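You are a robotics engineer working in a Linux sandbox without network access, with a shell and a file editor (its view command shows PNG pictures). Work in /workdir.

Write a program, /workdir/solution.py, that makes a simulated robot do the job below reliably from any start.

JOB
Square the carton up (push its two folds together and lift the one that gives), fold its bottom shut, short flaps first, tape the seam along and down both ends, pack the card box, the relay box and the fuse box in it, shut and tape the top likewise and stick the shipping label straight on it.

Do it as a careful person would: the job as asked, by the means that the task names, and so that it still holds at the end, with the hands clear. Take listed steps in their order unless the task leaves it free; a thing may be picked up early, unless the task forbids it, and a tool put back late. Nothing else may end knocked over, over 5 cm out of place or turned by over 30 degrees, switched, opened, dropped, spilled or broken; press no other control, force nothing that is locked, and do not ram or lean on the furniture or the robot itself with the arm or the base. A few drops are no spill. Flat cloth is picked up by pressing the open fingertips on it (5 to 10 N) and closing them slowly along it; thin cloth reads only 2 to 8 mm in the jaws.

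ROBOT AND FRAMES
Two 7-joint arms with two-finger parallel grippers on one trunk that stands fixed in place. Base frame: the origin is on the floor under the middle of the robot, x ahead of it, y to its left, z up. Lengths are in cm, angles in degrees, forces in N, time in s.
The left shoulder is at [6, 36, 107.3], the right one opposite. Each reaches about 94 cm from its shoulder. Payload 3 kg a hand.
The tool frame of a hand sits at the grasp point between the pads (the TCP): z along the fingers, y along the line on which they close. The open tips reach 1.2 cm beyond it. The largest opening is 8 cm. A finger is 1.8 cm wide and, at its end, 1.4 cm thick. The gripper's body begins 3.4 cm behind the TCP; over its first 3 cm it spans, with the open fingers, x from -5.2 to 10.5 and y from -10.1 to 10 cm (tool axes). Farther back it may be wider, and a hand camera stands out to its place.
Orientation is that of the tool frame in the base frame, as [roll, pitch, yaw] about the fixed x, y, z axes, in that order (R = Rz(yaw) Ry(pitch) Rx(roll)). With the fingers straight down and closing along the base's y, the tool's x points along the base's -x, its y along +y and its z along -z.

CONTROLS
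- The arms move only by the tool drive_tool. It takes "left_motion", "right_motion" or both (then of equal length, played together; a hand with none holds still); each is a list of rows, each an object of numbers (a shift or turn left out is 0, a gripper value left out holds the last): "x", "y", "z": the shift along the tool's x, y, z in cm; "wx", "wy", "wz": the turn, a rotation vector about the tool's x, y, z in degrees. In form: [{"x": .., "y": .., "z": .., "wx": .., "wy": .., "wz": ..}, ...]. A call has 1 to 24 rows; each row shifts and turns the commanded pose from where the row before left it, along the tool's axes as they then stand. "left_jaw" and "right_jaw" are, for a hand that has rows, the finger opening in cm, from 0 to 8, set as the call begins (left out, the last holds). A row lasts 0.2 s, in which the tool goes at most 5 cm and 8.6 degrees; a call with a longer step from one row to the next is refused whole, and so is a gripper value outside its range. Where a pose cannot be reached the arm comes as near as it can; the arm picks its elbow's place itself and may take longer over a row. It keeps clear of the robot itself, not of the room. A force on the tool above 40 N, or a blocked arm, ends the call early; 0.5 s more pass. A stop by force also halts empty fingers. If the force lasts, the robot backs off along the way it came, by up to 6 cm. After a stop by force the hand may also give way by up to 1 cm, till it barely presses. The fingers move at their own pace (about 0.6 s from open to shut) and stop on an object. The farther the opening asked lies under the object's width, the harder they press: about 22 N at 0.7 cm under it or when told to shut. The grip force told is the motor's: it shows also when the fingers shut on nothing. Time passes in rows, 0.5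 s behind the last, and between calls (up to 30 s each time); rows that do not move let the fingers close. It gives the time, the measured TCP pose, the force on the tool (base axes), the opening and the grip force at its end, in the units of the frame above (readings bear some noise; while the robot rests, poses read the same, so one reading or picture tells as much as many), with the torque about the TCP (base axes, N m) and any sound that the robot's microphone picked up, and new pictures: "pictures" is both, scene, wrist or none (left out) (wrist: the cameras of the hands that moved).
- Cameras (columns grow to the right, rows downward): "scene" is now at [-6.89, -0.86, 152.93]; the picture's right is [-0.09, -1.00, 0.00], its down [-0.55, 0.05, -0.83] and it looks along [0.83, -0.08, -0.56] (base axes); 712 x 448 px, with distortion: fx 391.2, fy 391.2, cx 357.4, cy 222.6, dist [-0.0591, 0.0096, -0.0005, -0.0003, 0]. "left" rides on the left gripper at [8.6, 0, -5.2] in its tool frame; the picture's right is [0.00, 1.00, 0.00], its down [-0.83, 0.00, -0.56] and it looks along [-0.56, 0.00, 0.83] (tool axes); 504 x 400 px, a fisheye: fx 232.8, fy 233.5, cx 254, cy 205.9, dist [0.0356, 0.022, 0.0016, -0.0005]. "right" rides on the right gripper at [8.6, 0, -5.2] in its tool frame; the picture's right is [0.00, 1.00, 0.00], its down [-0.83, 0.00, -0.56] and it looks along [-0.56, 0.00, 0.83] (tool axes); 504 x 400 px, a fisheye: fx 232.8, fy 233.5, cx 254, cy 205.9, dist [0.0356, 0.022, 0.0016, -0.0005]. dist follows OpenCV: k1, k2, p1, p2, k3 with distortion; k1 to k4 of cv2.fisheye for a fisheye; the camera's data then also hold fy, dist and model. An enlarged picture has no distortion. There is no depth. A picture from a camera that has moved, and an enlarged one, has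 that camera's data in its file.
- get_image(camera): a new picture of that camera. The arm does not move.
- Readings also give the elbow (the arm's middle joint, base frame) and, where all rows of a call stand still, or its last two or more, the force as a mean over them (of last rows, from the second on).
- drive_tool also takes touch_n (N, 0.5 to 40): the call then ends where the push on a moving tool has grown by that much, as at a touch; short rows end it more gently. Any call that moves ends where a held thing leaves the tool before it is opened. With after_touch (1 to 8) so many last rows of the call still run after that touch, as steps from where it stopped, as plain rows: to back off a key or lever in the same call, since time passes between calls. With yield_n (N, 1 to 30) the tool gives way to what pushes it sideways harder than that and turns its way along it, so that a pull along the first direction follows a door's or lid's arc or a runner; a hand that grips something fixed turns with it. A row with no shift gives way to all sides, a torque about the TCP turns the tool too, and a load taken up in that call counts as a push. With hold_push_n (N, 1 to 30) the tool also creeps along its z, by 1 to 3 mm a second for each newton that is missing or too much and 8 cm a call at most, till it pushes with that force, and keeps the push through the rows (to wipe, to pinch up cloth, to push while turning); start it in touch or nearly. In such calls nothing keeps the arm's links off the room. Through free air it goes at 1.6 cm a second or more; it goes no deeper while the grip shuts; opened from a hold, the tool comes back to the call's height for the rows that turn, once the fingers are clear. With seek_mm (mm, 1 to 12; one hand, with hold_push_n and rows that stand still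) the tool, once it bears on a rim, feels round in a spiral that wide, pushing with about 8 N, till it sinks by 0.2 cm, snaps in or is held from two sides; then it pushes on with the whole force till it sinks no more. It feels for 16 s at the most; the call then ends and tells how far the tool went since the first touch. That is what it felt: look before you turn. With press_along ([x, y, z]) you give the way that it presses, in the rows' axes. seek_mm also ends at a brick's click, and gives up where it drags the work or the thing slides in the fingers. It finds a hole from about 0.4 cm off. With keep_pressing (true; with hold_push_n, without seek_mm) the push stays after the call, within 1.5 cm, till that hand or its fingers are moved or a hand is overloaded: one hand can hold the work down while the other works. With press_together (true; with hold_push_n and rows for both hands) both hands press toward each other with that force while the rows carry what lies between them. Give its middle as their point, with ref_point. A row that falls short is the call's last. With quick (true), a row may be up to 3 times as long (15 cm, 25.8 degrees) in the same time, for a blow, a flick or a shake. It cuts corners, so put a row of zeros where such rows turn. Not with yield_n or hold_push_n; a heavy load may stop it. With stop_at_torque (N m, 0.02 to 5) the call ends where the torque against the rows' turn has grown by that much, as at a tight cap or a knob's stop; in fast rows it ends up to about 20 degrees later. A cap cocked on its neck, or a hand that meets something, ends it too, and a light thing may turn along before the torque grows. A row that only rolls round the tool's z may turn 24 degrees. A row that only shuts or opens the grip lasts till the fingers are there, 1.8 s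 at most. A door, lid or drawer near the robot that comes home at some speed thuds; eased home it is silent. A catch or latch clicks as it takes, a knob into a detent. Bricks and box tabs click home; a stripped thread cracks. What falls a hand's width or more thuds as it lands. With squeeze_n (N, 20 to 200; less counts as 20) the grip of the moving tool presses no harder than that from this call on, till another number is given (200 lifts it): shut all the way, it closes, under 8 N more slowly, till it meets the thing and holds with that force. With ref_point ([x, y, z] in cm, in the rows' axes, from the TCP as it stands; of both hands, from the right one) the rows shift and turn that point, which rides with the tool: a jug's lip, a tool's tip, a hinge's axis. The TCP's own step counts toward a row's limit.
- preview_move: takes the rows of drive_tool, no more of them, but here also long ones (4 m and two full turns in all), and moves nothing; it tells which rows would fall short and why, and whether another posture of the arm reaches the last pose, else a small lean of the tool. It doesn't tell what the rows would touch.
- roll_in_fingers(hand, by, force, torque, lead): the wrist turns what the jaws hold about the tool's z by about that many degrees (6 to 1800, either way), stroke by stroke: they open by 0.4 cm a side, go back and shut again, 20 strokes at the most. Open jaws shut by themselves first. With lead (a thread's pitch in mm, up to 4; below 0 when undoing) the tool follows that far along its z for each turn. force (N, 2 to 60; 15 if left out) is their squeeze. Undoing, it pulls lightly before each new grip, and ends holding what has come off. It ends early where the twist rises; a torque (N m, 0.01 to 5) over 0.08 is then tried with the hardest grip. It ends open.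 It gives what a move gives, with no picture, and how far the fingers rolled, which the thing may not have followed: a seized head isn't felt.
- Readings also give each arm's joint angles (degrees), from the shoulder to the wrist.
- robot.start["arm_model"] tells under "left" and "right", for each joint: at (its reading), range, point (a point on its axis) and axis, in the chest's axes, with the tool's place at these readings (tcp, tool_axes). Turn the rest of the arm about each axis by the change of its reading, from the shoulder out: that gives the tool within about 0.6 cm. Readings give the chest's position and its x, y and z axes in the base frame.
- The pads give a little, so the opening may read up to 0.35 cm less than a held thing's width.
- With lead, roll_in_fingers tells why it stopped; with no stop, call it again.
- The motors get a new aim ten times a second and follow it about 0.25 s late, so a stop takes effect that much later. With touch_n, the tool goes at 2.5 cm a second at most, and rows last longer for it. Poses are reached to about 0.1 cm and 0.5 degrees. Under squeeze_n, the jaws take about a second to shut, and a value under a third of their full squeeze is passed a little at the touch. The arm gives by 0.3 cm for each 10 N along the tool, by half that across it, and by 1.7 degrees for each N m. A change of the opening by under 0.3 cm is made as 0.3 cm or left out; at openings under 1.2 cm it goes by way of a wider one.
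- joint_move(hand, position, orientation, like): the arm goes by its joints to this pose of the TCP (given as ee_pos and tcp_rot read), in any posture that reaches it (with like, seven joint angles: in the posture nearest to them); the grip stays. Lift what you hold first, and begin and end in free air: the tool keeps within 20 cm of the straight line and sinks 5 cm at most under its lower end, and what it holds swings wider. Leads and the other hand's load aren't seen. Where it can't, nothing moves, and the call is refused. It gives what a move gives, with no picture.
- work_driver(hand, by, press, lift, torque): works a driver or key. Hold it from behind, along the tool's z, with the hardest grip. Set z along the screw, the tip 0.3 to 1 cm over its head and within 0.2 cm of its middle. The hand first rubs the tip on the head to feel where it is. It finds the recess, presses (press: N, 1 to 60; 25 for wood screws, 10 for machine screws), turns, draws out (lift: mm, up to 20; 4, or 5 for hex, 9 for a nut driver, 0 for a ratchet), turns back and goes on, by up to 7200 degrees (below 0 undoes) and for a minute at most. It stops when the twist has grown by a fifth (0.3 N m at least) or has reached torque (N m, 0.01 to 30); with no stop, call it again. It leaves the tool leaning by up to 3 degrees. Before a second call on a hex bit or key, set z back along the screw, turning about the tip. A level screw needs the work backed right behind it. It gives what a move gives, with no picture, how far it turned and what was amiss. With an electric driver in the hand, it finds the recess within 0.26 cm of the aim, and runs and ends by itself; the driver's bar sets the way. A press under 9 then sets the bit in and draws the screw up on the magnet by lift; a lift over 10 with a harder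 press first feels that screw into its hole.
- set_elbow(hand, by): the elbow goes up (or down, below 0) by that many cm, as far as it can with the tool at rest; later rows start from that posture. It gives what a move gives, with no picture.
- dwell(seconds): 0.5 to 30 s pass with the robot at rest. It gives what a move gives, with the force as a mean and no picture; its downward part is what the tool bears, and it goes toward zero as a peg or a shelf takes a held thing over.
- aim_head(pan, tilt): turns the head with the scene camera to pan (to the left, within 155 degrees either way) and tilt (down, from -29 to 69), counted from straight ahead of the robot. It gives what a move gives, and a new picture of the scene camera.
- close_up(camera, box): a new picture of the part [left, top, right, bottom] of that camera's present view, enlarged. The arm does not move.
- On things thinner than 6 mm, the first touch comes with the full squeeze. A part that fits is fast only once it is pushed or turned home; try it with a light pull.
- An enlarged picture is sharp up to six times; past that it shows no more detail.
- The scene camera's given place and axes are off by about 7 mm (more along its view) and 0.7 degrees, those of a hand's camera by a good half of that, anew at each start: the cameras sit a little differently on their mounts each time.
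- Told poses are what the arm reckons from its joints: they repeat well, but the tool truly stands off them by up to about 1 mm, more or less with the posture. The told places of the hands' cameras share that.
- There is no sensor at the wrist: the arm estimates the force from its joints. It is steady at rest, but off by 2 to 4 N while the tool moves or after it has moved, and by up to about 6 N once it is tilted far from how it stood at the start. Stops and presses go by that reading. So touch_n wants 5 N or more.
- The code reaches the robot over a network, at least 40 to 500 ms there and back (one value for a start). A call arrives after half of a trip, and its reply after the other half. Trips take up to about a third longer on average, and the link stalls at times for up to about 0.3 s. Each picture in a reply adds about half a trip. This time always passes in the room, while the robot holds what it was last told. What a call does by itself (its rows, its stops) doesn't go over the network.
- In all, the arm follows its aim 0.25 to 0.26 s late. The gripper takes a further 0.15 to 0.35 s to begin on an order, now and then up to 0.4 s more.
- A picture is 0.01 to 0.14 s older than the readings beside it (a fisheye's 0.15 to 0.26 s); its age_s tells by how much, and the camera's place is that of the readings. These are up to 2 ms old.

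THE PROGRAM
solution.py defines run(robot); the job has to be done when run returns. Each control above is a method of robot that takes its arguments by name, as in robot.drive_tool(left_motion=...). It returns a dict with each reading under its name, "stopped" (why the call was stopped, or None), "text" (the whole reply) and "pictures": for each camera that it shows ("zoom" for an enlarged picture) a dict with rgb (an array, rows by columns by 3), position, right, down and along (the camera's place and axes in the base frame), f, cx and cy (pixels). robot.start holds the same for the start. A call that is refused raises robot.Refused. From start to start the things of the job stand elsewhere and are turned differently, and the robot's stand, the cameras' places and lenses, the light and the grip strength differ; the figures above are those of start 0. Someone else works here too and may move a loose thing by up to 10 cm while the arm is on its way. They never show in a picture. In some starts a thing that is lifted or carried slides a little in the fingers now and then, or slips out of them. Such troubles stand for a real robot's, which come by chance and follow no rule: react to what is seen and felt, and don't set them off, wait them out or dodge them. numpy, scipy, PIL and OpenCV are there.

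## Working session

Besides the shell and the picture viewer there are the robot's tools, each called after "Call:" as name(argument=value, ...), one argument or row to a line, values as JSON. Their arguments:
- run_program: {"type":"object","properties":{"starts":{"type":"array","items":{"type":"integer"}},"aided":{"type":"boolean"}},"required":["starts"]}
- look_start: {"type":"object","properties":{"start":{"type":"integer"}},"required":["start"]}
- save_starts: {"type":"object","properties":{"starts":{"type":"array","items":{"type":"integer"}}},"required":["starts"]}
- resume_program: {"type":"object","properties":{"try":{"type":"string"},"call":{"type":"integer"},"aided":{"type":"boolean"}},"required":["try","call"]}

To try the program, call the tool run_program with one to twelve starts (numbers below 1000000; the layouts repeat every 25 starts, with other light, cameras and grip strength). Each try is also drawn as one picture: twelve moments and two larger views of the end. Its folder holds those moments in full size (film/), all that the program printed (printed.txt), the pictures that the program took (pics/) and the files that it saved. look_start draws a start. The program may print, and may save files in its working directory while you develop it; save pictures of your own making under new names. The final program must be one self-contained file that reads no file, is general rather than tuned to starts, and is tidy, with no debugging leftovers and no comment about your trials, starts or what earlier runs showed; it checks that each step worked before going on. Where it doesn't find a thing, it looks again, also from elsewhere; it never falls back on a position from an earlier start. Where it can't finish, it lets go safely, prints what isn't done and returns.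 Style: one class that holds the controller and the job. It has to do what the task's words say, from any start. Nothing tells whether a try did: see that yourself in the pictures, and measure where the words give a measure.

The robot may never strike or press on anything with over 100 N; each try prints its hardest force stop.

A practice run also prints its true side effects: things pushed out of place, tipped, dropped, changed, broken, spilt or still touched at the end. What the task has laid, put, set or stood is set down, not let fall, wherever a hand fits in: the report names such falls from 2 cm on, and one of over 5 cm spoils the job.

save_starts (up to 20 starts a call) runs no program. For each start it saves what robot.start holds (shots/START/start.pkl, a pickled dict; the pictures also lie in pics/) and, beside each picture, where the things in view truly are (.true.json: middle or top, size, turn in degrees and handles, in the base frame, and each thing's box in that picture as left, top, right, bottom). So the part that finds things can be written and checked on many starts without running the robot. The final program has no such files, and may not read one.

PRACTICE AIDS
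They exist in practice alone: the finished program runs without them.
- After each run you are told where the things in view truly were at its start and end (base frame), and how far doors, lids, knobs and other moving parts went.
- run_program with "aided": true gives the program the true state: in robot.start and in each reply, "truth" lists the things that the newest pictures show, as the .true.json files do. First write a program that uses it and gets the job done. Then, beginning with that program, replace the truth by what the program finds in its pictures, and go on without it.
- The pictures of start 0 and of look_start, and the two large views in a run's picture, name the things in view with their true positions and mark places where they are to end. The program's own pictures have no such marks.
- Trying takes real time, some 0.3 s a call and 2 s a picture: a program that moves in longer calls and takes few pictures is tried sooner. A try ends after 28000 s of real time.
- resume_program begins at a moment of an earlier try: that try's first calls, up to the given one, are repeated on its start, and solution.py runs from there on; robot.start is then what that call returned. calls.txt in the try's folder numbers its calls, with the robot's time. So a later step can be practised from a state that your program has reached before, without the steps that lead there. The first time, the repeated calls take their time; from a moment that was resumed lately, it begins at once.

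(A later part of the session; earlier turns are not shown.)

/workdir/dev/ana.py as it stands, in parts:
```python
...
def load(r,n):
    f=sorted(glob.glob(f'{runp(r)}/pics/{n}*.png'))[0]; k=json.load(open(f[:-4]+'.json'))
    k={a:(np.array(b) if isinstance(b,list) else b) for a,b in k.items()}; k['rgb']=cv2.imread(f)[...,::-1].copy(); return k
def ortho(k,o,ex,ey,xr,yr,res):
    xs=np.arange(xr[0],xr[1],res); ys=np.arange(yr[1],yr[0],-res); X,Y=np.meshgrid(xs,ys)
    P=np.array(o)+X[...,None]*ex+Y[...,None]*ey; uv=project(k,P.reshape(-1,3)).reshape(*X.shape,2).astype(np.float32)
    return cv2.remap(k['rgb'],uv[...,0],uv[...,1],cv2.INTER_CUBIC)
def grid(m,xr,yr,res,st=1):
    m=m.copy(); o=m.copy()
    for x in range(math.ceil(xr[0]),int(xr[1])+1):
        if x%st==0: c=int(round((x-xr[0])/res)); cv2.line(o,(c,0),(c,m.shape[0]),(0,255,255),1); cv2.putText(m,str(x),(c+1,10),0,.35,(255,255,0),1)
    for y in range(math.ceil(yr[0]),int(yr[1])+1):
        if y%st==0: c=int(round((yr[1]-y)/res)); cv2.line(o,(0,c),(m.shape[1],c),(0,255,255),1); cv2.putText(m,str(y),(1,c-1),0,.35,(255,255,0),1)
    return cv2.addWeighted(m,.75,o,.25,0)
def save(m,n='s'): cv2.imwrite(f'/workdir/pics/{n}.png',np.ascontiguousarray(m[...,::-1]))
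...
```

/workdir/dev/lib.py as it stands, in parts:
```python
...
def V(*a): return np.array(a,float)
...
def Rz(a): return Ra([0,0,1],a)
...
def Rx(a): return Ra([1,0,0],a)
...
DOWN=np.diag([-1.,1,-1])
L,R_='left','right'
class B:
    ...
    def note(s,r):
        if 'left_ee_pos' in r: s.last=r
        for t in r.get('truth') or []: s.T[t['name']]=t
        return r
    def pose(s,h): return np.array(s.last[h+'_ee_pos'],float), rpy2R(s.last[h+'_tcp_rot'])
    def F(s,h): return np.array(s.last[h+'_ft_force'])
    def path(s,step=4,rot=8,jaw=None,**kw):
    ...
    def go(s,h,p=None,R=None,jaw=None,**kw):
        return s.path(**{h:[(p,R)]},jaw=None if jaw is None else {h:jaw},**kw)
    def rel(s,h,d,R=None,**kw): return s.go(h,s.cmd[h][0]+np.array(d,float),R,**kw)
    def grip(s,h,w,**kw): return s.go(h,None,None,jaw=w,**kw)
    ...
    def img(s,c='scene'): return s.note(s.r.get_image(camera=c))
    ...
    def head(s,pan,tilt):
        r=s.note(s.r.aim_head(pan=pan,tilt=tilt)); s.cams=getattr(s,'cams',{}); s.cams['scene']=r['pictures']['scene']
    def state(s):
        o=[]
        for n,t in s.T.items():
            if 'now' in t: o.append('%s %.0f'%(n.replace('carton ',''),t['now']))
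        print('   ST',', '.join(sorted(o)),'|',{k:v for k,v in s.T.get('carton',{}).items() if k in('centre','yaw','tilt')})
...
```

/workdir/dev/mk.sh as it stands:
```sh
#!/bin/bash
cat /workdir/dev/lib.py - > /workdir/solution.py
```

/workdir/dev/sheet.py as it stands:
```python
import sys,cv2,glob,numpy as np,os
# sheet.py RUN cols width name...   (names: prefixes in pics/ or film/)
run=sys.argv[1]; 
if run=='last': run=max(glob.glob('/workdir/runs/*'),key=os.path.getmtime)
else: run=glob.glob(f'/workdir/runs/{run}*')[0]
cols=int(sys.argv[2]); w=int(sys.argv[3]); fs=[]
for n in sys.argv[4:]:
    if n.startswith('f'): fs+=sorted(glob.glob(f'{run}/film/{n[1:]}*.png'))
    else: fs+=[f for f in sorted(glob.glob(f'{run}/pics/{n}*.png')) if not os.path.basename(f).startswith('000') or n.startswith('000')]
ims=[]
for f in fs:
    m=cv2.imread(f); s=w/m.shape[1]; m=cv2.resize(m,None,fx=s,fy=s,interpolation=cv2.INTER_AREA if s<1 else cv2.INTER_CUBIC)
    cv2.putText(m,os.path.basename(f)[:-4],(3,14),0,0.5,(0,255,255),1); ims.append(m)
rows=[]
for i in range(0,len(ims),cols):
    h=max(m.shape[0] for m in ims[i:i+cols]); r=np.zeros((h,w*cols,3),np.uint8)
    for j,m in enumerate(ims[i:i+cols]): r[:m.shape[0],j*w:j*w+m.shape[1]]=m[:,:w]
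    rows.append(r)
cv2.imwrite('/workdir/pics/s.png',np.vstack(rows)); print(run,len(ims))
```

View /workdir/pics/s.png

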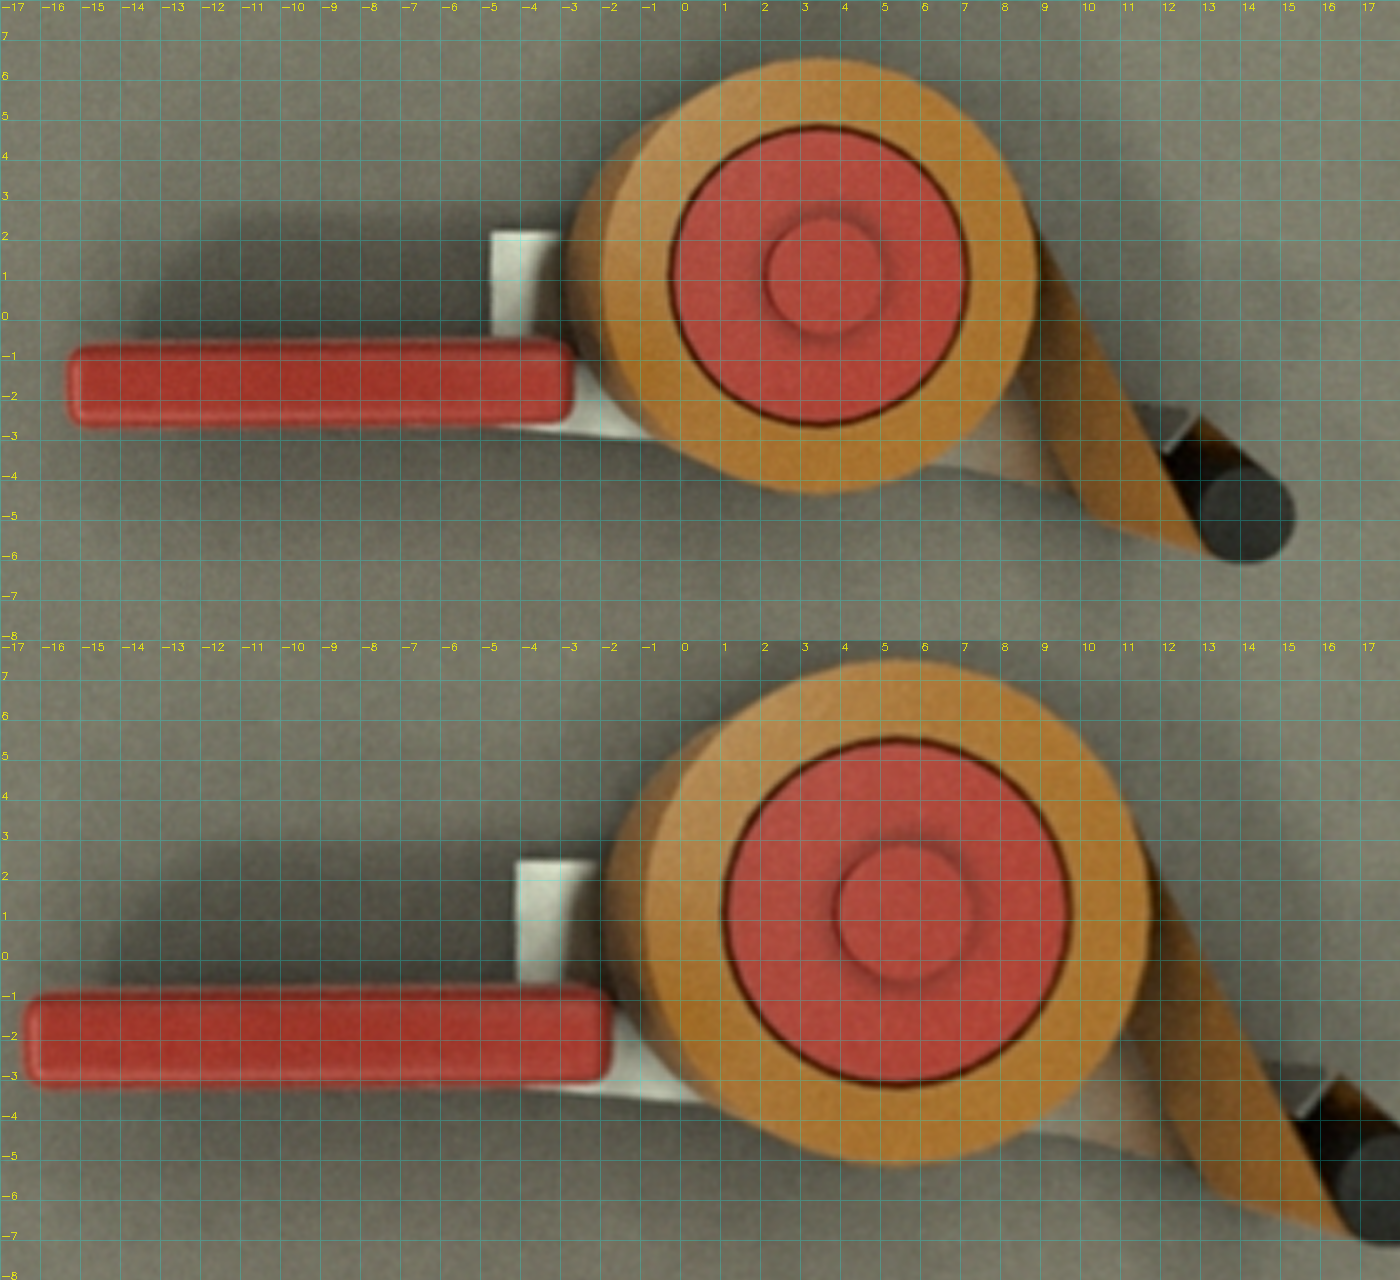

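```bash
cd /workdir
dev/mk.sh <<'E'
def run(robot):
    b=B(robot)
    RL,RR=Rz(-90)@DOWN,Rz(90)@DOWN
    b.head(-12,42)
    b.path(left=[([73.8,0.3,90],RL),([73.8,0.3,77],RL)],right=[([73.8,-45,90],RR),([73.8,-45,77],RR)],jaw={L:5,R_:5})
    b.path(left=[([73.8,0.3,75.4],RL)],right=[([73.8,-45,75.4],RR)],step=0.5,pictures='both')
    b.go(R_,[73.8,-41,75.4],step=.3,touch_n=8); b.state()
    b.grip(R_,5); b.grip(L,5)
    p=b.pose(R_)[0]; y0=p[1]+0.2
    print('fold',y0)
    for angs in ([2,4,6,8,10],[15,20,25,30],[37,45,52,60],[70,80,90],):
        b.path(right=[(V(73.8,y0+17*(1-math.cos(math.radians(a))),75.4+16*math.sin(math.radians(a))),None) for a in angs],step=1,pictures='both'); b.state()
    b.rel(R_,[0,-8,0],step=1,pictures='both'); b.state()
    b.note(robot.dwell(seconds=5)); b.img('right'); b.state()
E
```

```text
(no output)
```

Call:
run_program(
  starts=[10],
  aided=true,
)

```text
start 10: the program ran to its end; ended at 30 s after 13 calls; force stops 2, the hardest at 46 N; side effects: sp label feed is still touched; picture: runs/006_start10/film.png
truly, at the start (base frame, cm): carton middle [73.8, -13.5, 74.2], turned -90.0 degrees; card box middle [68.3, 5.0, 75.8], turned 4.0 degrees; carton inside top [69.3, -13.5, 82.8], turned -90.0 degrees; relay box middle [65.6, 23.7, 75.4], turned 89.0 degrees; fuse box middle [79.4, 20.5, 75.6], turned 2.0 degrees; shipping label middle [86.8, 11.0, 81.5], turned -90.0 degrees; carton back bottom flap middle [64.4, -30.5, 75.2], turned to 0.0 degrees (shut 90.0, open 0.0); carton right bottom flap middle [64.8, -34.0, 74.5], turned to -0.0 degrees (shut 90.0, open 0.0); carton back wall middle [73.8, -30.5, 75.2], turned to 178.0 degrees (shut 90.0, open 0.0); carton front bottom flap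 middle [64.4, -13.5, 74.2], turned to 0.0 degrees (shut 90.0, open 0.0); carton left bottom flap middle [64.8, -10.0, 74.9], turned to 0.0 degrees (shut 90.0, open 0.0); carton left wall middle [73.8, -10.0, 74.9], turned to 2.0 degrees (shut 90.0, open 0.0); carton back top flap middle [83.2, -30.5, 75.2], turned to 0.0 degrees (shut 90.0, open 0.0); carton front top flap middle [83.2, -13.5, 74.2], turned to 0.0 degrees (shut 90.0, open 0.0); carton left top flap middle [82.8, -10.0, 74.9], turned to 0.0 degrees (shut 90.0, open 0.0); red tape gun middle [75.7, -55.6, 76.9], turned 10.0 degrees
truly, at the end (base frame, cm): card box middle [68.2, 7.0, 75.8], turned 8.0 degrees; carton inside top [69.8, -9.7, 82.9], turned -90.0 degrees; relay box middle [65.6, 23.7, 75.4], turned 89.0 degrees; fuse box middle [79.4, 20.5, 75.6], turned 2.0 degrees; carton left wall middle [74.3, -6.2, 74.9], turned to 2.0 degrees (shut 90.0, open 0.0); carton left top flap middle [83.3, -6.3, 74.8], turned to 0.3 degrees (shut 90.0, open 0.0); carton left bottom flap middle [65.3, -6.1, 74.8], turned to 0.3 degrees (shut 90.0, open 0.0); carton front top flap middle [83.7, -9.8, 74.2], turned to -0.0 degrees (shut 90.0, open 0.0); carton front bottom flap middle [64.9, -9.6, 74.2], turned to -0.0 degrees (shut 90.0, open 0.0); label feeder middle [89.4, 11.0, 77.7], turned -90.0 degrees; red tape gun middle [75.7, -55.6, 76.9], turned 10.0 degrees; carton right wall middle [74.1, -30.2, 74.5], turned to 2.0 degrees (shut 90.0, open 0.0); carton right top flap middle [83.1, -30.3, 74.5], turned to -0.0 degrees (shut 90.0, open 0.0); carton right bottom flap middle [65.1, -30.1, 74.5], turned to -0.0 degrees (shut 90.0, open 0.0); carton back wall middle [74.2, -26.7, 75.2], turned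 to 178.0 degrees (shut 90.0, open 0.0); carton back top flap middle [83.5, -26.8, 75.1], turned to 0.4 degrees (shut 90.0, open 0.0)
truly, parts that move: carton back bottom flap turns from 90 (shut) to 0 (open) degrees: 0 at the start, 0 to 0.4 on the way, 0.4 at the end; carton right bottom flap turns from 90 (shut) to 0 (open) degrees: -0 at the start, -0 to -0 on the way, -0 at the end; carton back wall turns from 90 (shut) to 0 (open) degrees: 178 at the start, 177.8 to 178 on the way, 178 at the end; carton front bottom flap turns from 90 (shut) to 0 (open) degrees: 0 at the start, 0 to 0 on the way, -0 at the end; carton left bottom flap turns from 90 (shut) to 0 (open) degrees: 0 at the start, 0 to 0.3 on the way, 0.3 at the end; carton left wall turns from 90 (shut) to 0 (open) degrees: 2 at the start, 2 to 2.2 on the way, 2 at the end; carton back top flap turns from 90 (shut) to 0 (open) degrees: 0 at the start, 0 to 0.4 on the way, 0.4 at the end; carton front top flap turns from 90 (shut) to 0 (open) degrees: 0 at the start, 0 to 0 on the way, -0 at the end
r at [ 73.81 -40.71  83.61] err [ 0.01 -0.99  0.21] 0.6 F [  0.3 -15.6   1.3] M [-0.22, -0.11, -0.02] w 5.0 0.0
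   ST back bottom flap 0, back top flap 0, back wall 178, front bottom flap 0, front top flap 0, left bottom flap 0, left top flap 0, left wall 2, right bottom flap -0, right top flap -0, right wall 2 | {'centre': [73.8, -13.5, 74.2], 'yaw': -90.0, 'tilt': 0}
STOP stopped in row 8 (right hand): the force on the tool passed its limit at 46 N (the readings are from after the stop); the commanded pose is now the measured one
#10 r at [ 74.   -38.67  88.13] err [ 0.2  -5.17 -1.13] 1.4 F [ 0.6 -2.1  1.1] M [-0.22, 0.23, 0.09] w 5.0 0.1
   > stops so far: 1, the hardest at 46 N
   > stopped in row 8 (right hand): the force on the tool passed its limit at 46 N (the readings are from after the stop); the commanded pose is now the measured one
   ST back bottom flap 0, back top flap 0, back wall 178, front bottom flap 0, front top flap 0, left bottom flap 0, left top flap 0, left wall 2, right bottom flap -0, right top flap -0, right wall 2 | {'centre': [73.8, -13.5, 74.2], 'yaw': -90.0, 'tilt': 0}
STOP stopped in row 7 (right hand): the force on the tool passed its limit at 46 N (the readings are from after the stop); the commanded pose is now the measured one
#11 r at [ 74.04 -36.48  90.13] err [  0.24 -11.48  -1.27] 1.0 F [ 0.3 -0.3 -0.5] M [-0.1, 0.0, -0.12] w 5.0 0.1
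   > stops so far: 2, the hardest at 46 N
   > stopped in row 7 (right hand): the force on the tool passed its limit at 46 N (the readings are from after the stop); the commanded pose is now the measured one
   ST back bottom flap 0, back top flap 0, back wall 178, front bottom flap -0, front top flap -0, left bottom flap 0, left top flap 0, left wall 2, right bottom flap -0, right top flap -0, right wall 2 | {'centre': [73.8, -13.5, 74.2], 'yaw': -90.0, 'tilt': 0}
#12 r at [ 74.08 -44.51  90.16] err [ 0.04 -0.03  0.03] 0.3 F [ 0.7 -0.4 -0.7] M [0.0, 0.04, -0.02] w 5.0 0.1
   ST back bottom flap 0, back top flap 0, back wall 178, front bottom flap -0, front top flap -0, left bottom flap 0, left top flap 0, left wall 2, right bottom flap -0, right top flap -0, right wall 2 | {'centre': [73.8, -13.5, 74.2], 'yaw': -90.0, 'tilt': 0}
   ST back bottom flap 0, back top flap 0, back wall 178, front bottom flap -0, front top flap -0, left bottom flap 0, left top flap 0, left wall 2, right bottom flap -0, right top flap -0, right wall 2 | {'centre': [73.8, -13.5, 74.2], 'yaw': -90.0, 'tilt': 0}
```

```bash
cd /workdir; python3 dev/sheet.py last 4 380 '*right' '*scene'
```

```text
/workdir/runs/006_start10 14
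```

View /workdir/pics/s.png

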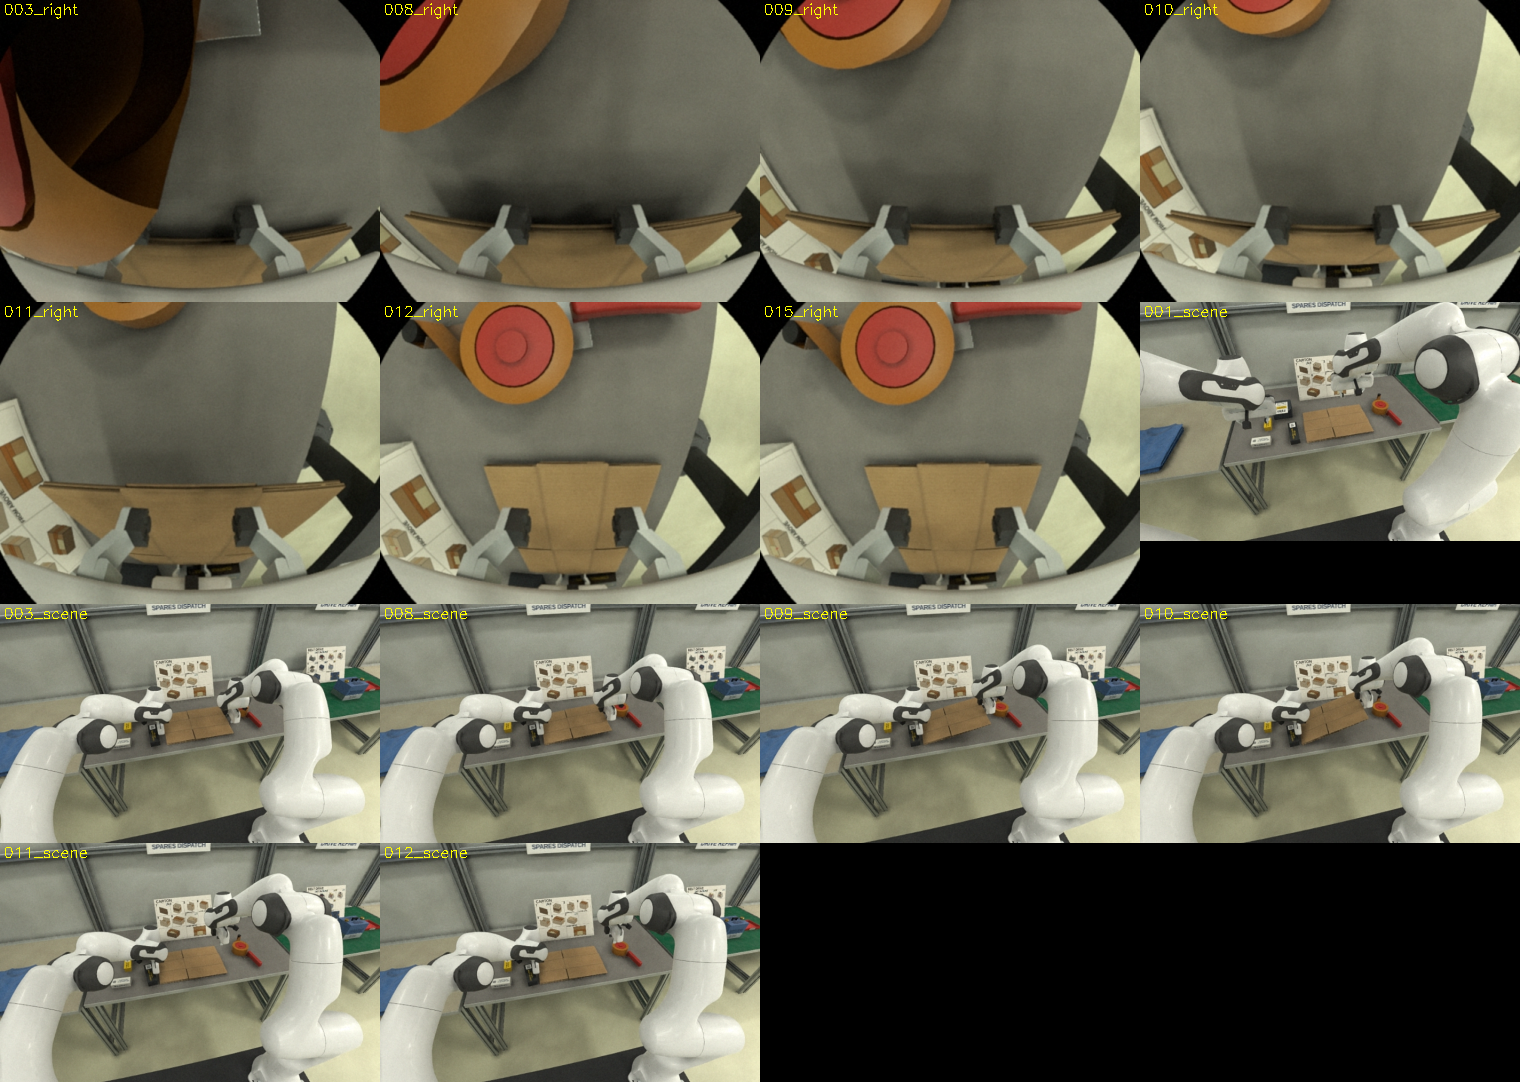

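```bash
cd /workdir; grep -v ST runs/006_start10/printed.txt | head -14 | cut -c1-200; python3 - <<'E'
import json,glob
seen={}
for f in glob.glob('shots/*/pics/*.true.json'):
    if f.split('/')[1] not in('10',): continue
    for t in json.load(open(f))['things']:
        if 'carton' in t['name']: t.pop('box',0); seen[t['name']]=t
for k,t in seen.items(): print(t)
E
python3 dev/sheet.py last 2 760 003_left 008_right 008_left 009_left
```

```text
#3 l at [73.84  0.29 77.04] err [ 0.04 -0.01  0.04] 0.2 F [ 0.7  0.3 -0.4] M [-0.07, 0.06, 0.07] w 5.0 0.1
#3 r at [ 73.8  -44.96  77.03] err [0.   0.04 0.03] 0.3 F [ 0.4 -0.6 -0.3] M [-0.01, -0.23, -0.02] w 5.0 0.1
#4 l at [73.82  0.29 75.41] err [ 0.02 -0.01  0.01] 0.1 F [1.1 0.  0.8] M [-0.08, 0.04, 0.16] w 5.0 0.0
#4 r at [ 73.81 -44.96  75.41] err [0.01 0.04 0.01] 0.3 F [ 0.7 -0.9  0.1] M [0.24, -0.04, 0.13] w 5.0 0.1
#5 r at [ 73.8  -42.18  75.48] err [ 0.   -1.18  0.08] 0.2 F [ 0.  -1.8 -0.8] M [0.24, -0.03, 0.11] w 5.0 0.1
#6 r at [ 73.79 -42.19  75.48] err [-0.01 -0.01  0.  ] 0.0 F [-0.1 -1.7 -0.8] M [0.23, -0.04, 0.15] w 5.0 0.1
#7 l at [73.9   0.62 75.35] err [ 0.1   0.32 -0.05] 0.1 F [ 1.4  0.  -1.6] M [-0.01, -0.05, 0.16] w 5.0 0.2
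fold -42.0
#8 r at [ 73.77 -41.97  78.13] err [-0.03 -0.23 -0.05] 0.1 F [ 0.5 -3.2 -1.9] M [-0.21, 0.05, 0.02] w 5.0 0.0
#9 r at [ 73.81 -40.71  83.61] err [ 0.01 -0.99  0.21] 0.6 F [  0.3 -15.6   1.3] M [-0.22, -0.11, -0.02] w 5.0 0.0
#10 r at [ 74.   -38.67  88.13] err [ 0.2  -5.17 -1.13] 1.4 F [ 0.6 -2.1  1.1] M [-0.22, 0.23, 0.09] w 5.0 0.1
   > stops so far: 1, the hardest at 46 N
   > stopped in row 8 (right hand): the force on the tool passed its limit at 46 N (the readings are from after the stop); the commanded pose is now the measured one
#11 r at [ 74.04 -36.48  90.13] err [  0.24 -11.48  -1.27] 1.0 F [ 0.3 -0.3 -0.5] M [-0.1, 0.0, -0.12] w 5.0 0.1
{'name': 'carton', 'centre': [73.8, -13.5, 74.2], 'size': [24.0, 10.1, 0.4], 'yaw': -90.0, 'tilt': 0, 'foot_top_z': [74.0, 74.3]}
{'name': 'carton inside', 'top': [69.3, -13.5, 82.8], 'size': [22.8, 15.8], 'yaw': -90.0}
{'name': 'carton back bottom flap', 'centre': [64.4, -30.5, 75.2], 'handles': [[60.9, -34.4, 75.2]], 'moves': 'turns', 'axis': [0.0, -1.0, 0.0], 'pivot': [68.7, -30.5, 75.2], 'now': 0.0, 'shut_open': [90.0, 0.0]}
{'name': 'carton right bottom flap', 'centre': [64.8, -34.0, 74.5], 'handles': [[61.3, -31.3, 74.4]], 'moves': 'turns', 'axis': [0.0, 1.0, -0.03], 'pivot': [69.1, -34.0, 74.5], 'now': -0.0, 'shut_open': [90.0, 0.0]}
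{'name': 'carton back wall', 'centre': [73.8, -30.5, 75.2], 'moves': 'turns', 'axis': [-1.0, 0.0, 0.0], 'pivot': [73.8, -42.5, 75.0], 'now': 178.0, 'shut_open': [90.0, 0.0]}
{'name': 'carton front bottom flap', 'centre': [64.4, -13.5, 74.2], 'handles': [[60.9, -9.6, 74.2]], 'moves': 'turns', 'axis': [0.0, 1.0, 0.0], 'pivot': [68.7, -13.5, 74.2], 'now': 0.0, 'shut_open': [90.0, 0.0]}
{'name': 'carton left bottom flap', 'centre': [64.8, -10.0, 74.9], 'handles': [[61.3, -12.7, 75.0]], 'moves': 'turns', 'axis': [0.0, -1.0, 0.03], 'pivot': [69.1, -10.0, 74.9], 'now': 0.0, 'shut_open': [90.0, 0.0]}
{'name': 'carton left wall', 'centre': [73.8, -10.0, 74.9], 'moves': 'turns', 'axis': [-1.0, 0.0, 0.0], 'pivot': [73.8, -18.5, 75.0], 'now': 2.0, 'shut_open': [90.0, 0.0]}
{'name': 'carton back top flap', 'centre': [83.2, -30.5, 75.2], 'handles': [[86.7, -30.5, 75.2]], 'moves': 'turns', 'axis': [0.0, 1.0, 0.0], 'pivot': [78.9, -30.5, 75.2], 'now': 0.0, 'shut_open': [90.0, 0.0]}
{'name': 'carton front top flap', 'centre': [83.2, -13.5, 74.2], 'handles': [[86.7, -13.5, 74.2]], 'moves': 'turns', 'axis': [0.0, -1.0, 0.0], 'pivot': [78.9, -13.5, 74.2], 'now': 0.0, 'shut_open': [90.0, 0.0]}
{'name': 'carton left top flap', 'centre': [82.8, -10.0, 74.9], 'handles': [[86.3, -10.0, 74.9]], 'moves': 'turns', 'axis': [0.0, 1.0, -0.03], 'pivot': [78.5, -10.0, 74.9], 'now': 0.0, 'shut_open': [90.0, 0.0]}
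/workdir/runs/006_start10 2
```

View /workdir/pics/s.png

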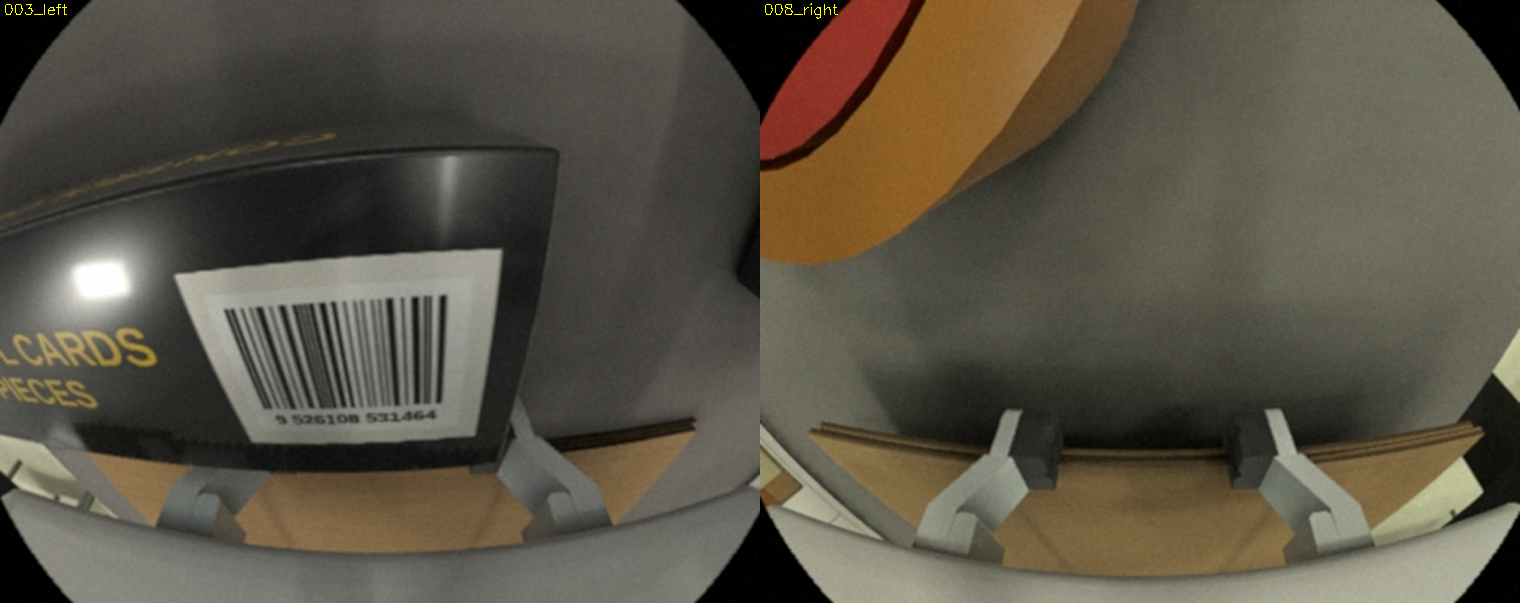

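```bash
cd /workdir; python3 - <<'E'
import sys; sys.path.insert(0,'/workdir/dev')
from ana import *
k=load('005','002_scene'); xr,yr=(-60,95),(45,125)
save(grid(ortho(k,[0,0,74],V(0,-1,0),V(1,0,0),xr,yr,.125),xr,yr,.125,5))
E
sed -i "s/'%s %.0f'%(n.replace/'%s %.1f'%(n.replace/" dev/lib.py
cat >> dev/lib.py <<'E'
def walls(b):
    return ' '.join('%s=%.1f'%(t['name'].replace('carton ','').replace(' ','_'),t['now']) for t in b.last.get('truth',[]) if 'wall' in t['name'])
def flaps(b):
    sh=lambda n:''.join(w[0] for w in n.split()[1:3])
    return ' '.join('%s=%.0f'%(sh(t['name']),t['now']) for t in sorted(b.last.get('truth',[]),key=lambda t:t['name'].split()[-2:]+[t['name']]) if 'now' in t)+' '+str([(t['centre'],t['yaw'],t['tilt']) for t in b.last.get('truth',[]) if t['name']=='carton'])
E
dev/mk.sh <<'E'
def run(robot):
    b=B(robot)
    RL,RR=Rz(-90)@DOWN,Rz(90)@DOWN
    b.head(-12,42)
    b.path(left=[([68,10,100],RL)],right=[([73.8,-22,90],RR),([73.8,-22,77.2],RR)],jaw={L:5,R_:8})
    b.go(R_,[73.8,-22,76.1],step=.3)
    b.rel(R_,[-5.8,0,0],step=1,pictures='scene'); print(flaps(b))
    b.rel(R_,[0,0,6],jaw=5)
    X=68
    for tl,tr in ((0,0),(20,20),(20,-20),(-20,-20)):
        print('CONFIG',tl,tr); b.v=False
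        Rl,Rr=Rx(-tl)@RL,Rx(tr)@RR
        zl=74.1+1.2*math.cos(math.radians(tl))+.9*abs(math.sin(math.radians(tl))); zr=74.1+1.2*math.cos(math.radians(tr))+.9*abs(math.sin(math.radians(tr)))
        b.path(left=[([X,0.4,84],Rl),([X,0.4,zl],Rl)],right=[([X,-45,84],Rr),([X,-45,zr],Rr)],step=2)
        b.go(L,[X,-0.6,zl],step=.3)
        y=-43.9; b.go(R_,[X,y,zr],step=.3)
        for i in range(14):
            f=-b.F(R_)[1]
            if f>27: break
            y+=max(.2,min(.6,(30-f)*.025)); b.go(R_,[X,y,zr],step=.3)
        for dz in (0,.3,.7,1.5,3):
            b.go(R_,[X,y+dz*dz/82,zr+dz],step=.3,pictures='wrist'); print(dz,b.pose(L)[0],b.pose(R_)[0],b.F(L),b.F(R_),walls(b))
            if b.last['stopped']: break
        b.go(R_,[X,y,zr],step=.5); b.go(R_,[X,-45,zr],step=.5); b.go(L,[X,0.4,zl],step=.5)
        b.path(left=[([X,0.4,84],Rl)],right=[([X,-45,84],Rr)])
E
```

```text
(no output)
```

View /workdir/pics/s.png

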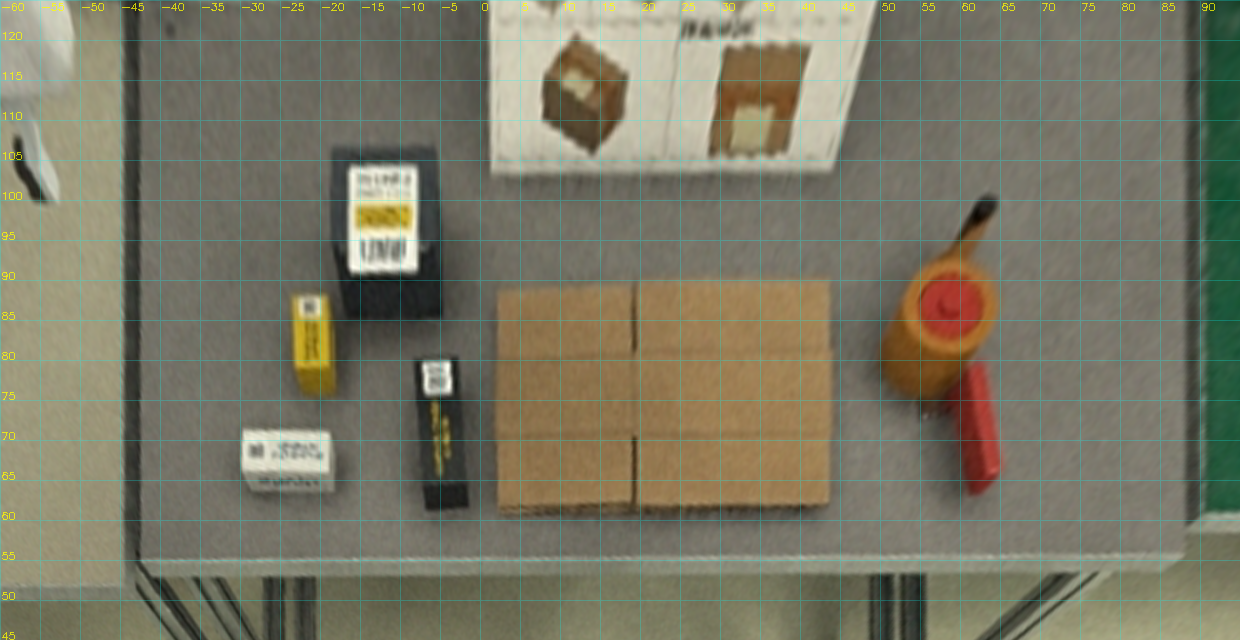

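Call:
run_program(
  starts=[10],
  aided=true,
)

```text
start 10: the program ran to its end; ended at 152 s after 104 calls; force stops 3, the hardest at 42 N; side effects: none; picture: runs/007_start10/film.png
truly, at the start (base frame, cm): carton middle [73.8, -13.5, 74.2], turned -90.0 degrees; card box middle [68.3, 5.0, 75.8], turned 4.0 degrees; carton inside top [69.3, -13.5, 82.8], turned -90.0 degrees; relay box middle [65.6, 23.7, 75.4], turned 89.0 degrees; fuse box middle [79.4, 20.5, 75.6], turned 2.0 degrees; shipping label middle [86.8, 11.0, 81.5], turned -90.0 degrees; carton back bottom flap middle [64.4, -30.5, 75.2], turned to 0.0 degrees (shut 90.0, open 0.0); carton right bottom flap middle [64.8, -34.0, 74.5], turned to -0.0 degrees (shut 90.0, open 0.0); carton back wall middle [73.8, -30.5, 75.2], turned to 178.0 degrees (shut 90.0, open 0.0); carton front bottom flap middle [64.4, -13.5, 74.2], turned to 0.0 degrees (shut 90.0, open 0.0); carton left bottom flap middle [64.8, -10.0, 74.9], turned to 0.0 degrees (shut 90.0, open 0.0); carton left wall middle [73.8, -10.0, 74.9], turned to 2.0 degrees (shut 90.0, open 0.0); carton back top flap middle [83.2, -30.5, 75.2], turned to 0.0 degrees (shut 90.0, open 0.0); carton front top flap middle [83.2, -13.5, 74.2], turned to 0.0 degrees (shut 90.0, open 0.0); carton left top flap middle [82.8, -10.0, 74.9], turned to 0.0 degrees (shut 90.0, open 0.0); red tape gun middle [75.7, -55.6, 76.9], turned 10.0 degrees
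truly, at the end (base frame, cm): carton middle [72.4, -7.0, 74.2], turned -88.0 degrees; card box middle [68.3, 7.6, 75.8], turned 1.0 degrees; carton inside top [68.0, -7.1, 82.8], turned -88.0 degrees; relay box middle [65.6, 23.7, 75.4], turned 89.0 degrees; fuse box middle [79.4, 20.5, 75.6], turned 2.0 degrees; shipping label middle [86.8, 11.0, 81.5], turned -90.0 degrees; carton left wall middle [72.3, -3.5, 74.9], turned to 2.0 degrees (shut 90.0, open 0.0); carton left bottom flap middle [63.3, -3.7, 74.8], turned to 0.3 degrees (shut 90.0, open 0.0); carton front bottom flap middle [63.0, -7.3, 74.2], turned to 0.0 degrees (shut 90.0, open 0.0); red tape gun middle [75.7, -55.7, 76.9], turned 10.0 degrees; carton left top flap middle [81.3, -3.3, 74.9], turned to 0.1 degrees (shut 90.0, open 0.0); carton right bottom flap middle [64.0, -27.8, 74.5], turned to -0.0 degrees (shut 90.0, open 0.0); carton right wall middle [73.0, -27.5, 74.5], turned to 2.0 degrees (shut 90.0, open 0.0); carton back bottom flap middle [63.5, -24.3, 75.2], turned to 0.1 degrees (shut 90.0, open 0.0); carton back wall middle [72.9, -24.0, 75.2], turned to 178.0 degrees (shut 90.0, open 0.0); carton right top flap middle [81.9, -27.3, 74.5], turned to -0.0 degrees (shut 90.0, open 0.0)
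truly, parts that move: carton back bottom flap turns from 90 (shut) to 0 (open) degrees: 0 at the start, -1.1 to 0.2 on the way, 0.1 at the end; carton right bottom flap turns from 90 (shut) to 0 (open) degrees: -0 at the start, -0.6 to -0 on the way, -0 at the end; carton back wall turns from 90 (shut) to 0 (open) degrees: 178 at the start, 177.2 to 178 on the way, 178 at the end; carton front bottom flap turns from 90 (shut) to 0 (open) degrees: 0 at the start, -0.2 to 0.2 on the way, 0 at the end; carton left bottom flap turns from 90 (shut) to 0 (open) degrees: 0 at the start, 0 to 0.3 on the way, 0.3 at the end; carton left wall turns from 90 (shut) to 0 (open) degrees: 2 at the start, 2 to 2.8 on the way, 2 at the end; carton back top flap turns from 90 (shut) to 0 (open) degrees: 0 at the start, 0 to 0 on the way, 0 at the end; carton front top flap turns from 90 (shut) to 0 (open) degrees: 0 at the start, 0 to 0 on the way, 0 at the end
e readings are from after the stop); the commanded pose is now the measured one
0 [68.53  2.35 75.37] [ 68.   -40.58  75.44] [0.6 3.  1.6] [ 1.  -2.7 -0.2] right_wall=2.0 left_wall=2.0 back_wall=178.0
   > stops so far: 2, the hardest at 42 N
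CONFIG 20 20
0 [68.41  0.03 76.24] [ 68.2  -39.32  75.79] [ 0.7 12.9 12.6] [  1.2 -22.3  -1. ] left_wall=2.0 right_wall=2.0 back_wall=178.0
0.3 [68.41  0.05 76.25] [ 68.13 -39.26  76.01] [ 0.5 13.2 12.7] [  1.8 -19.8  -2.6] left_wall=2.0 right_wall=2.0 back_wall=178.0
0.7 [68.42  0.08 76.26] [ 68.14 -39.24  76.43] [ 0.  13.8 13.1] [  2.6 -20.2  -2.4] left_wall=2.0 right_wall=2.0 back_wall=178.0
1.5 [68.42  0.11 76.3 ] [ 68.13 -39.17  77.29] [-1.5 15.2 15.1] [  1.1 -18.1  -1.5] left_wall=2.0 right_wall=2.0 back_wall=178.0
3 [68.44  0.17 76.39] [ 68.17 -39.01  78.87] [-2.  16.2 16. ] [  1.6 -18.   -0.8] left_wall=2.0 right_wall=2.0 back_wall=178.0
CONFIG 20 -20
STOP stopped in row 10 (left hand): the force on the tool passed its limit at 40 N (the readings are from after the stop); the commanded pose is now the measured one
   > stops so far: 3, the hardest at 42 N
0 [68.49  0.09 76.29] [ 68.06 -37.33  75.59] [-0.1 13.6 13.7] [  0.2 -27.    4.2] left_wall=2.0 right_wall=2.0 back_wall=178.0
0.3 [68.49  0.12 76.29] [ 67.94 -37.28  75.62] [-1.  14.4 14.3] [  1.5 -24.8  -2. ] left_wall=2.0 right_wall=2.0 back_wall=178.0
0.7 [68.48  0.14 76.32] [ 67.9  -37.23  76.  ] [-0.7 14.7 14.1] [  2.1 -24.   -2.8] left_wall=2.0 right_wall=2.0 back_wall=178.0
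1.5 [68.49  0.19 76.38] [ 67.9  -37.15  76.81] [-1.9 15.7 15.4] [  1.9 -22.4  -2.3] left_wall=2.0 right_wall=2.0 back_wall=178.0
3 [68.49  0.24 76.52] [ 67.93 -37.01  78.35] [-3.7 17.6 18.7] [  0.8 -22.3  -2.7] left_wall=2.0 right_wall=2.0 back_wall=178.0
CONFIG -20 -20
   > stops so far: 3, the hardest at 42 N
   > stops so far: 3, the hardest at 42 N
0 [68.32 -0.08 76.32] [ 67.95 -36.96  75.53] [-2.1 14.5 15.7] [  0.9 -36.4   2.8] left_wall=2.0 right_wall=2.0 back_wall=178.0
0.3 [68.32 -0.04 76.32] [ 67.8  -36.9   75.55] [-3.2 15.8 16.5] [ -0.5 -33.   -2.6] left_wall=2.0 right_wall=2.0 back_wall=178.0
0.7 [68.32 -0.02 76.36] [ 67.75 -36.86  75.98] [-3.9 16.6 17.7] [ -1.7 -33.2  -3.4] left_wall=2.0 right_wall=2.0 back_wall=178.0
1.5 [68.34 -0.01 76.47] [ 67.75 -36.82  76.68] [-4.4 17.5 19. ] [ -4.3 -33.1  -3.5] left_wall=2.0 right_wall=2.0 back_wall=178.0
3 [68.35  0.03 76.65] [ 67.69 -36.68  78.24] [-6.3 19.7 22.5] [ -2.5 -32.6  -3.3] left_wall=2.0 right_wall=2.0 back_wall=178.0
```

```bash
cd /workdir; cat $(ls -td runs/*|head -1)/printed.txt | cut -c1-200
```

```text
#3 l at [68.   10.   99.97] err [ 0.    0.   -0.03] 0.2 F [ 0.4  0.3 -0.6] M [-0.04, 0.1, -0.04] w 5.0 0.1
#3 r at [ 73.87 -21.94  77.25] err [0.07 0.06 0.05] 0.1 F [ 0.5 -0.7 -0.3] M [0.0, -0.22, -0.01] w 8.0 0.1
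#4 r at [ 73.79 -22.01  76.48] err [-0.01 -0.01  0.38] 0.1 F [-2.6 -1.1  7.5] M [-0.04, 0.28, 0.15] w 8.0 0.1
#5 r at [ 68.25 -21.96  76.51] err [0.25 0.04 0.41] 0.1 F [ 5.7 -1.3  5.4] M [0.19, 0.36, -0.19] w 7.92 0.1
bw=178 bb=0 fb=0 lb=0 rb=0 lw=2 bt=0 ft=0 lt=0 [([70.6, -14.2, 74.2], -98.0, 0)]
#6 r at [ 67.93 -22.02  82.05] err [-0.07 -0.02 -0.05] 0.0 F [-0.1 -0.6  0.1] M [0.13, -0.12, 0.04] w 5.02 0.0
CONFIG 0 0
STOP stopped in row 6 (right hand): the force on the tool passed its limit at 42 N (the readings are from after the stop); the commanded pose is now the measured one
   > stops so far: 1, the hardest at 42 N
STOP stopped in row 6 (right hand): the force on the tool passed its limit at 40 N (the readings are from after the stop); the commanded pose is now the measured one
0 [68.53  2.35 75.37] [ 68.   -40.58  75.44] [0.6 3.  1.6] [ 1.  -2.7 -0.2] right_wall=2.0 left_wall=2.0 back_wall=178.0
   > stops so far: 2, the hardest at 42 N
CONFIG 20 20
0 [68.41  0.03 76.24] [ 68.2  -39.32  75.79] [ 0.7 12.9 12.6] [  1.2 -22.3  -1. ] left_wall=2.0 right_wall=2.0 back_wall=178.0
0.3 [68.41  0.05 76.25] [ 68.13 -39.26  76.01] [ 0.5 13.2 12.7] [  1.8 -19.8  -2.6] left_wall=2.0 right_wall=2.0 back_wall=178.0
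0.7 [68.42  0.08 76.26] [ 68.14 -39.24  76.43] [ 0.  13.8 13.1] [  2.6 -20.2  -2.4] left_wall=2.0 right_wall=2.0 back_wall=178.0
1.5 [68.42  0.11 76.3 ] [ 68.13 -39.17  77.29] [-1.5 15.2 15.1] [  1.1 -18.1  -1.5] left_wall=2.0 right_wall=2.0 back_wall=178.0
3 [68.44  0.17 76.39] [ 68.17 -39.01  78.87] [-2.  16.2 16. ] [  1.6 -18.   -0.8] left_wall=2.0 right_wall=2.0 back_wall=178.0
CONFIG 20 -20
STOP stopped in row 10 (left hand): the force on the tool passed its limit at 40 N (the readings are from after the stop); the commanded pose is now the measured one
   > stops so far: 3, the hardest at 42 N
0 [68.49  0.09 76.29] [ 68.06 -37.33  75.59] [-0.1 13.6 13.7] [  0.2 -27.    4.2] left_wall=2.0 right_wall=2.0 back_wall=178.0
0.3 [68.49  0.12 76.29] [ 67.94 -37.28  75.62] [-1.  14.4 14.3] [  1.5 -24.8  -2. ] left_wall=2.0 right_wall=2.0 back_wall=178.0
0.7 [68.48  0.14 76.32] [ 67.9  -37.23  76.  ] [-0.7 14.7 14.1] [  2.1 -24.   -2.8] left_wall=2.0 right_wall=2.0 back_wall=178.0
1.5 [68.49  0.19 76.38] [ 67.9  -37.15  76.81] [-1.9 15.7 15.4] [  1.9 -22.4  -2.3] left_wall=2.0 right_wall=2.0 back_wall=178.0
3 [68.49  0.24 76.52] [ 67.93 -37.01  78.35] [-3.7 17.6 18.7] [  0.8 -22.3  -2.7] left_wall=2.0 right_wall=2.0 back_wall=178.0
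CONFIG -20 -20
   > stops so far: 3, the hardest at 42 N
   > stops so far: 3, the hardest at 42 N
0 [68.32 -0.08 76.32] [ 67.95 -36.96  75.53] [-2.1 14.5 15.7] [  0.9 -36.4   2.8] left_wall=2.0 right_wall=2.0 back_wall=178.0
0.3 [68.32 -0.04 76.32] [ 67.8  -36.9   75.55] [-3.2 15.8 16.5] [ -0.5 -33.   -2.6] left_wall=2.0 right_wall=2.0 back_wall=178.0
0.7 [68.32 -0.02 76.36] [ 67.75 -36.86  75.98] [-3.9 16.6 17.7] [ -1.7 -33.2  -3.4] left_wall=2.0 right_wall=2.0 back_wall=178.0
1.5 [68.34 -0.01 76.47] [ 67.75 -36.82  76.68] [-4.4 17.5 19. ] [ -4.3 -33.1  -3.5] left_wall=2.0 right_wall=2.0 back_wall=178.0
3 [68.35  0.03 76.65] [ 67.69 -36.68  78.24] [-6.3 19.7 22.5] [ -2.5 -32.6  -3.3] left_wall=2.0 right_wall=2.0 back_wall=178.0
```

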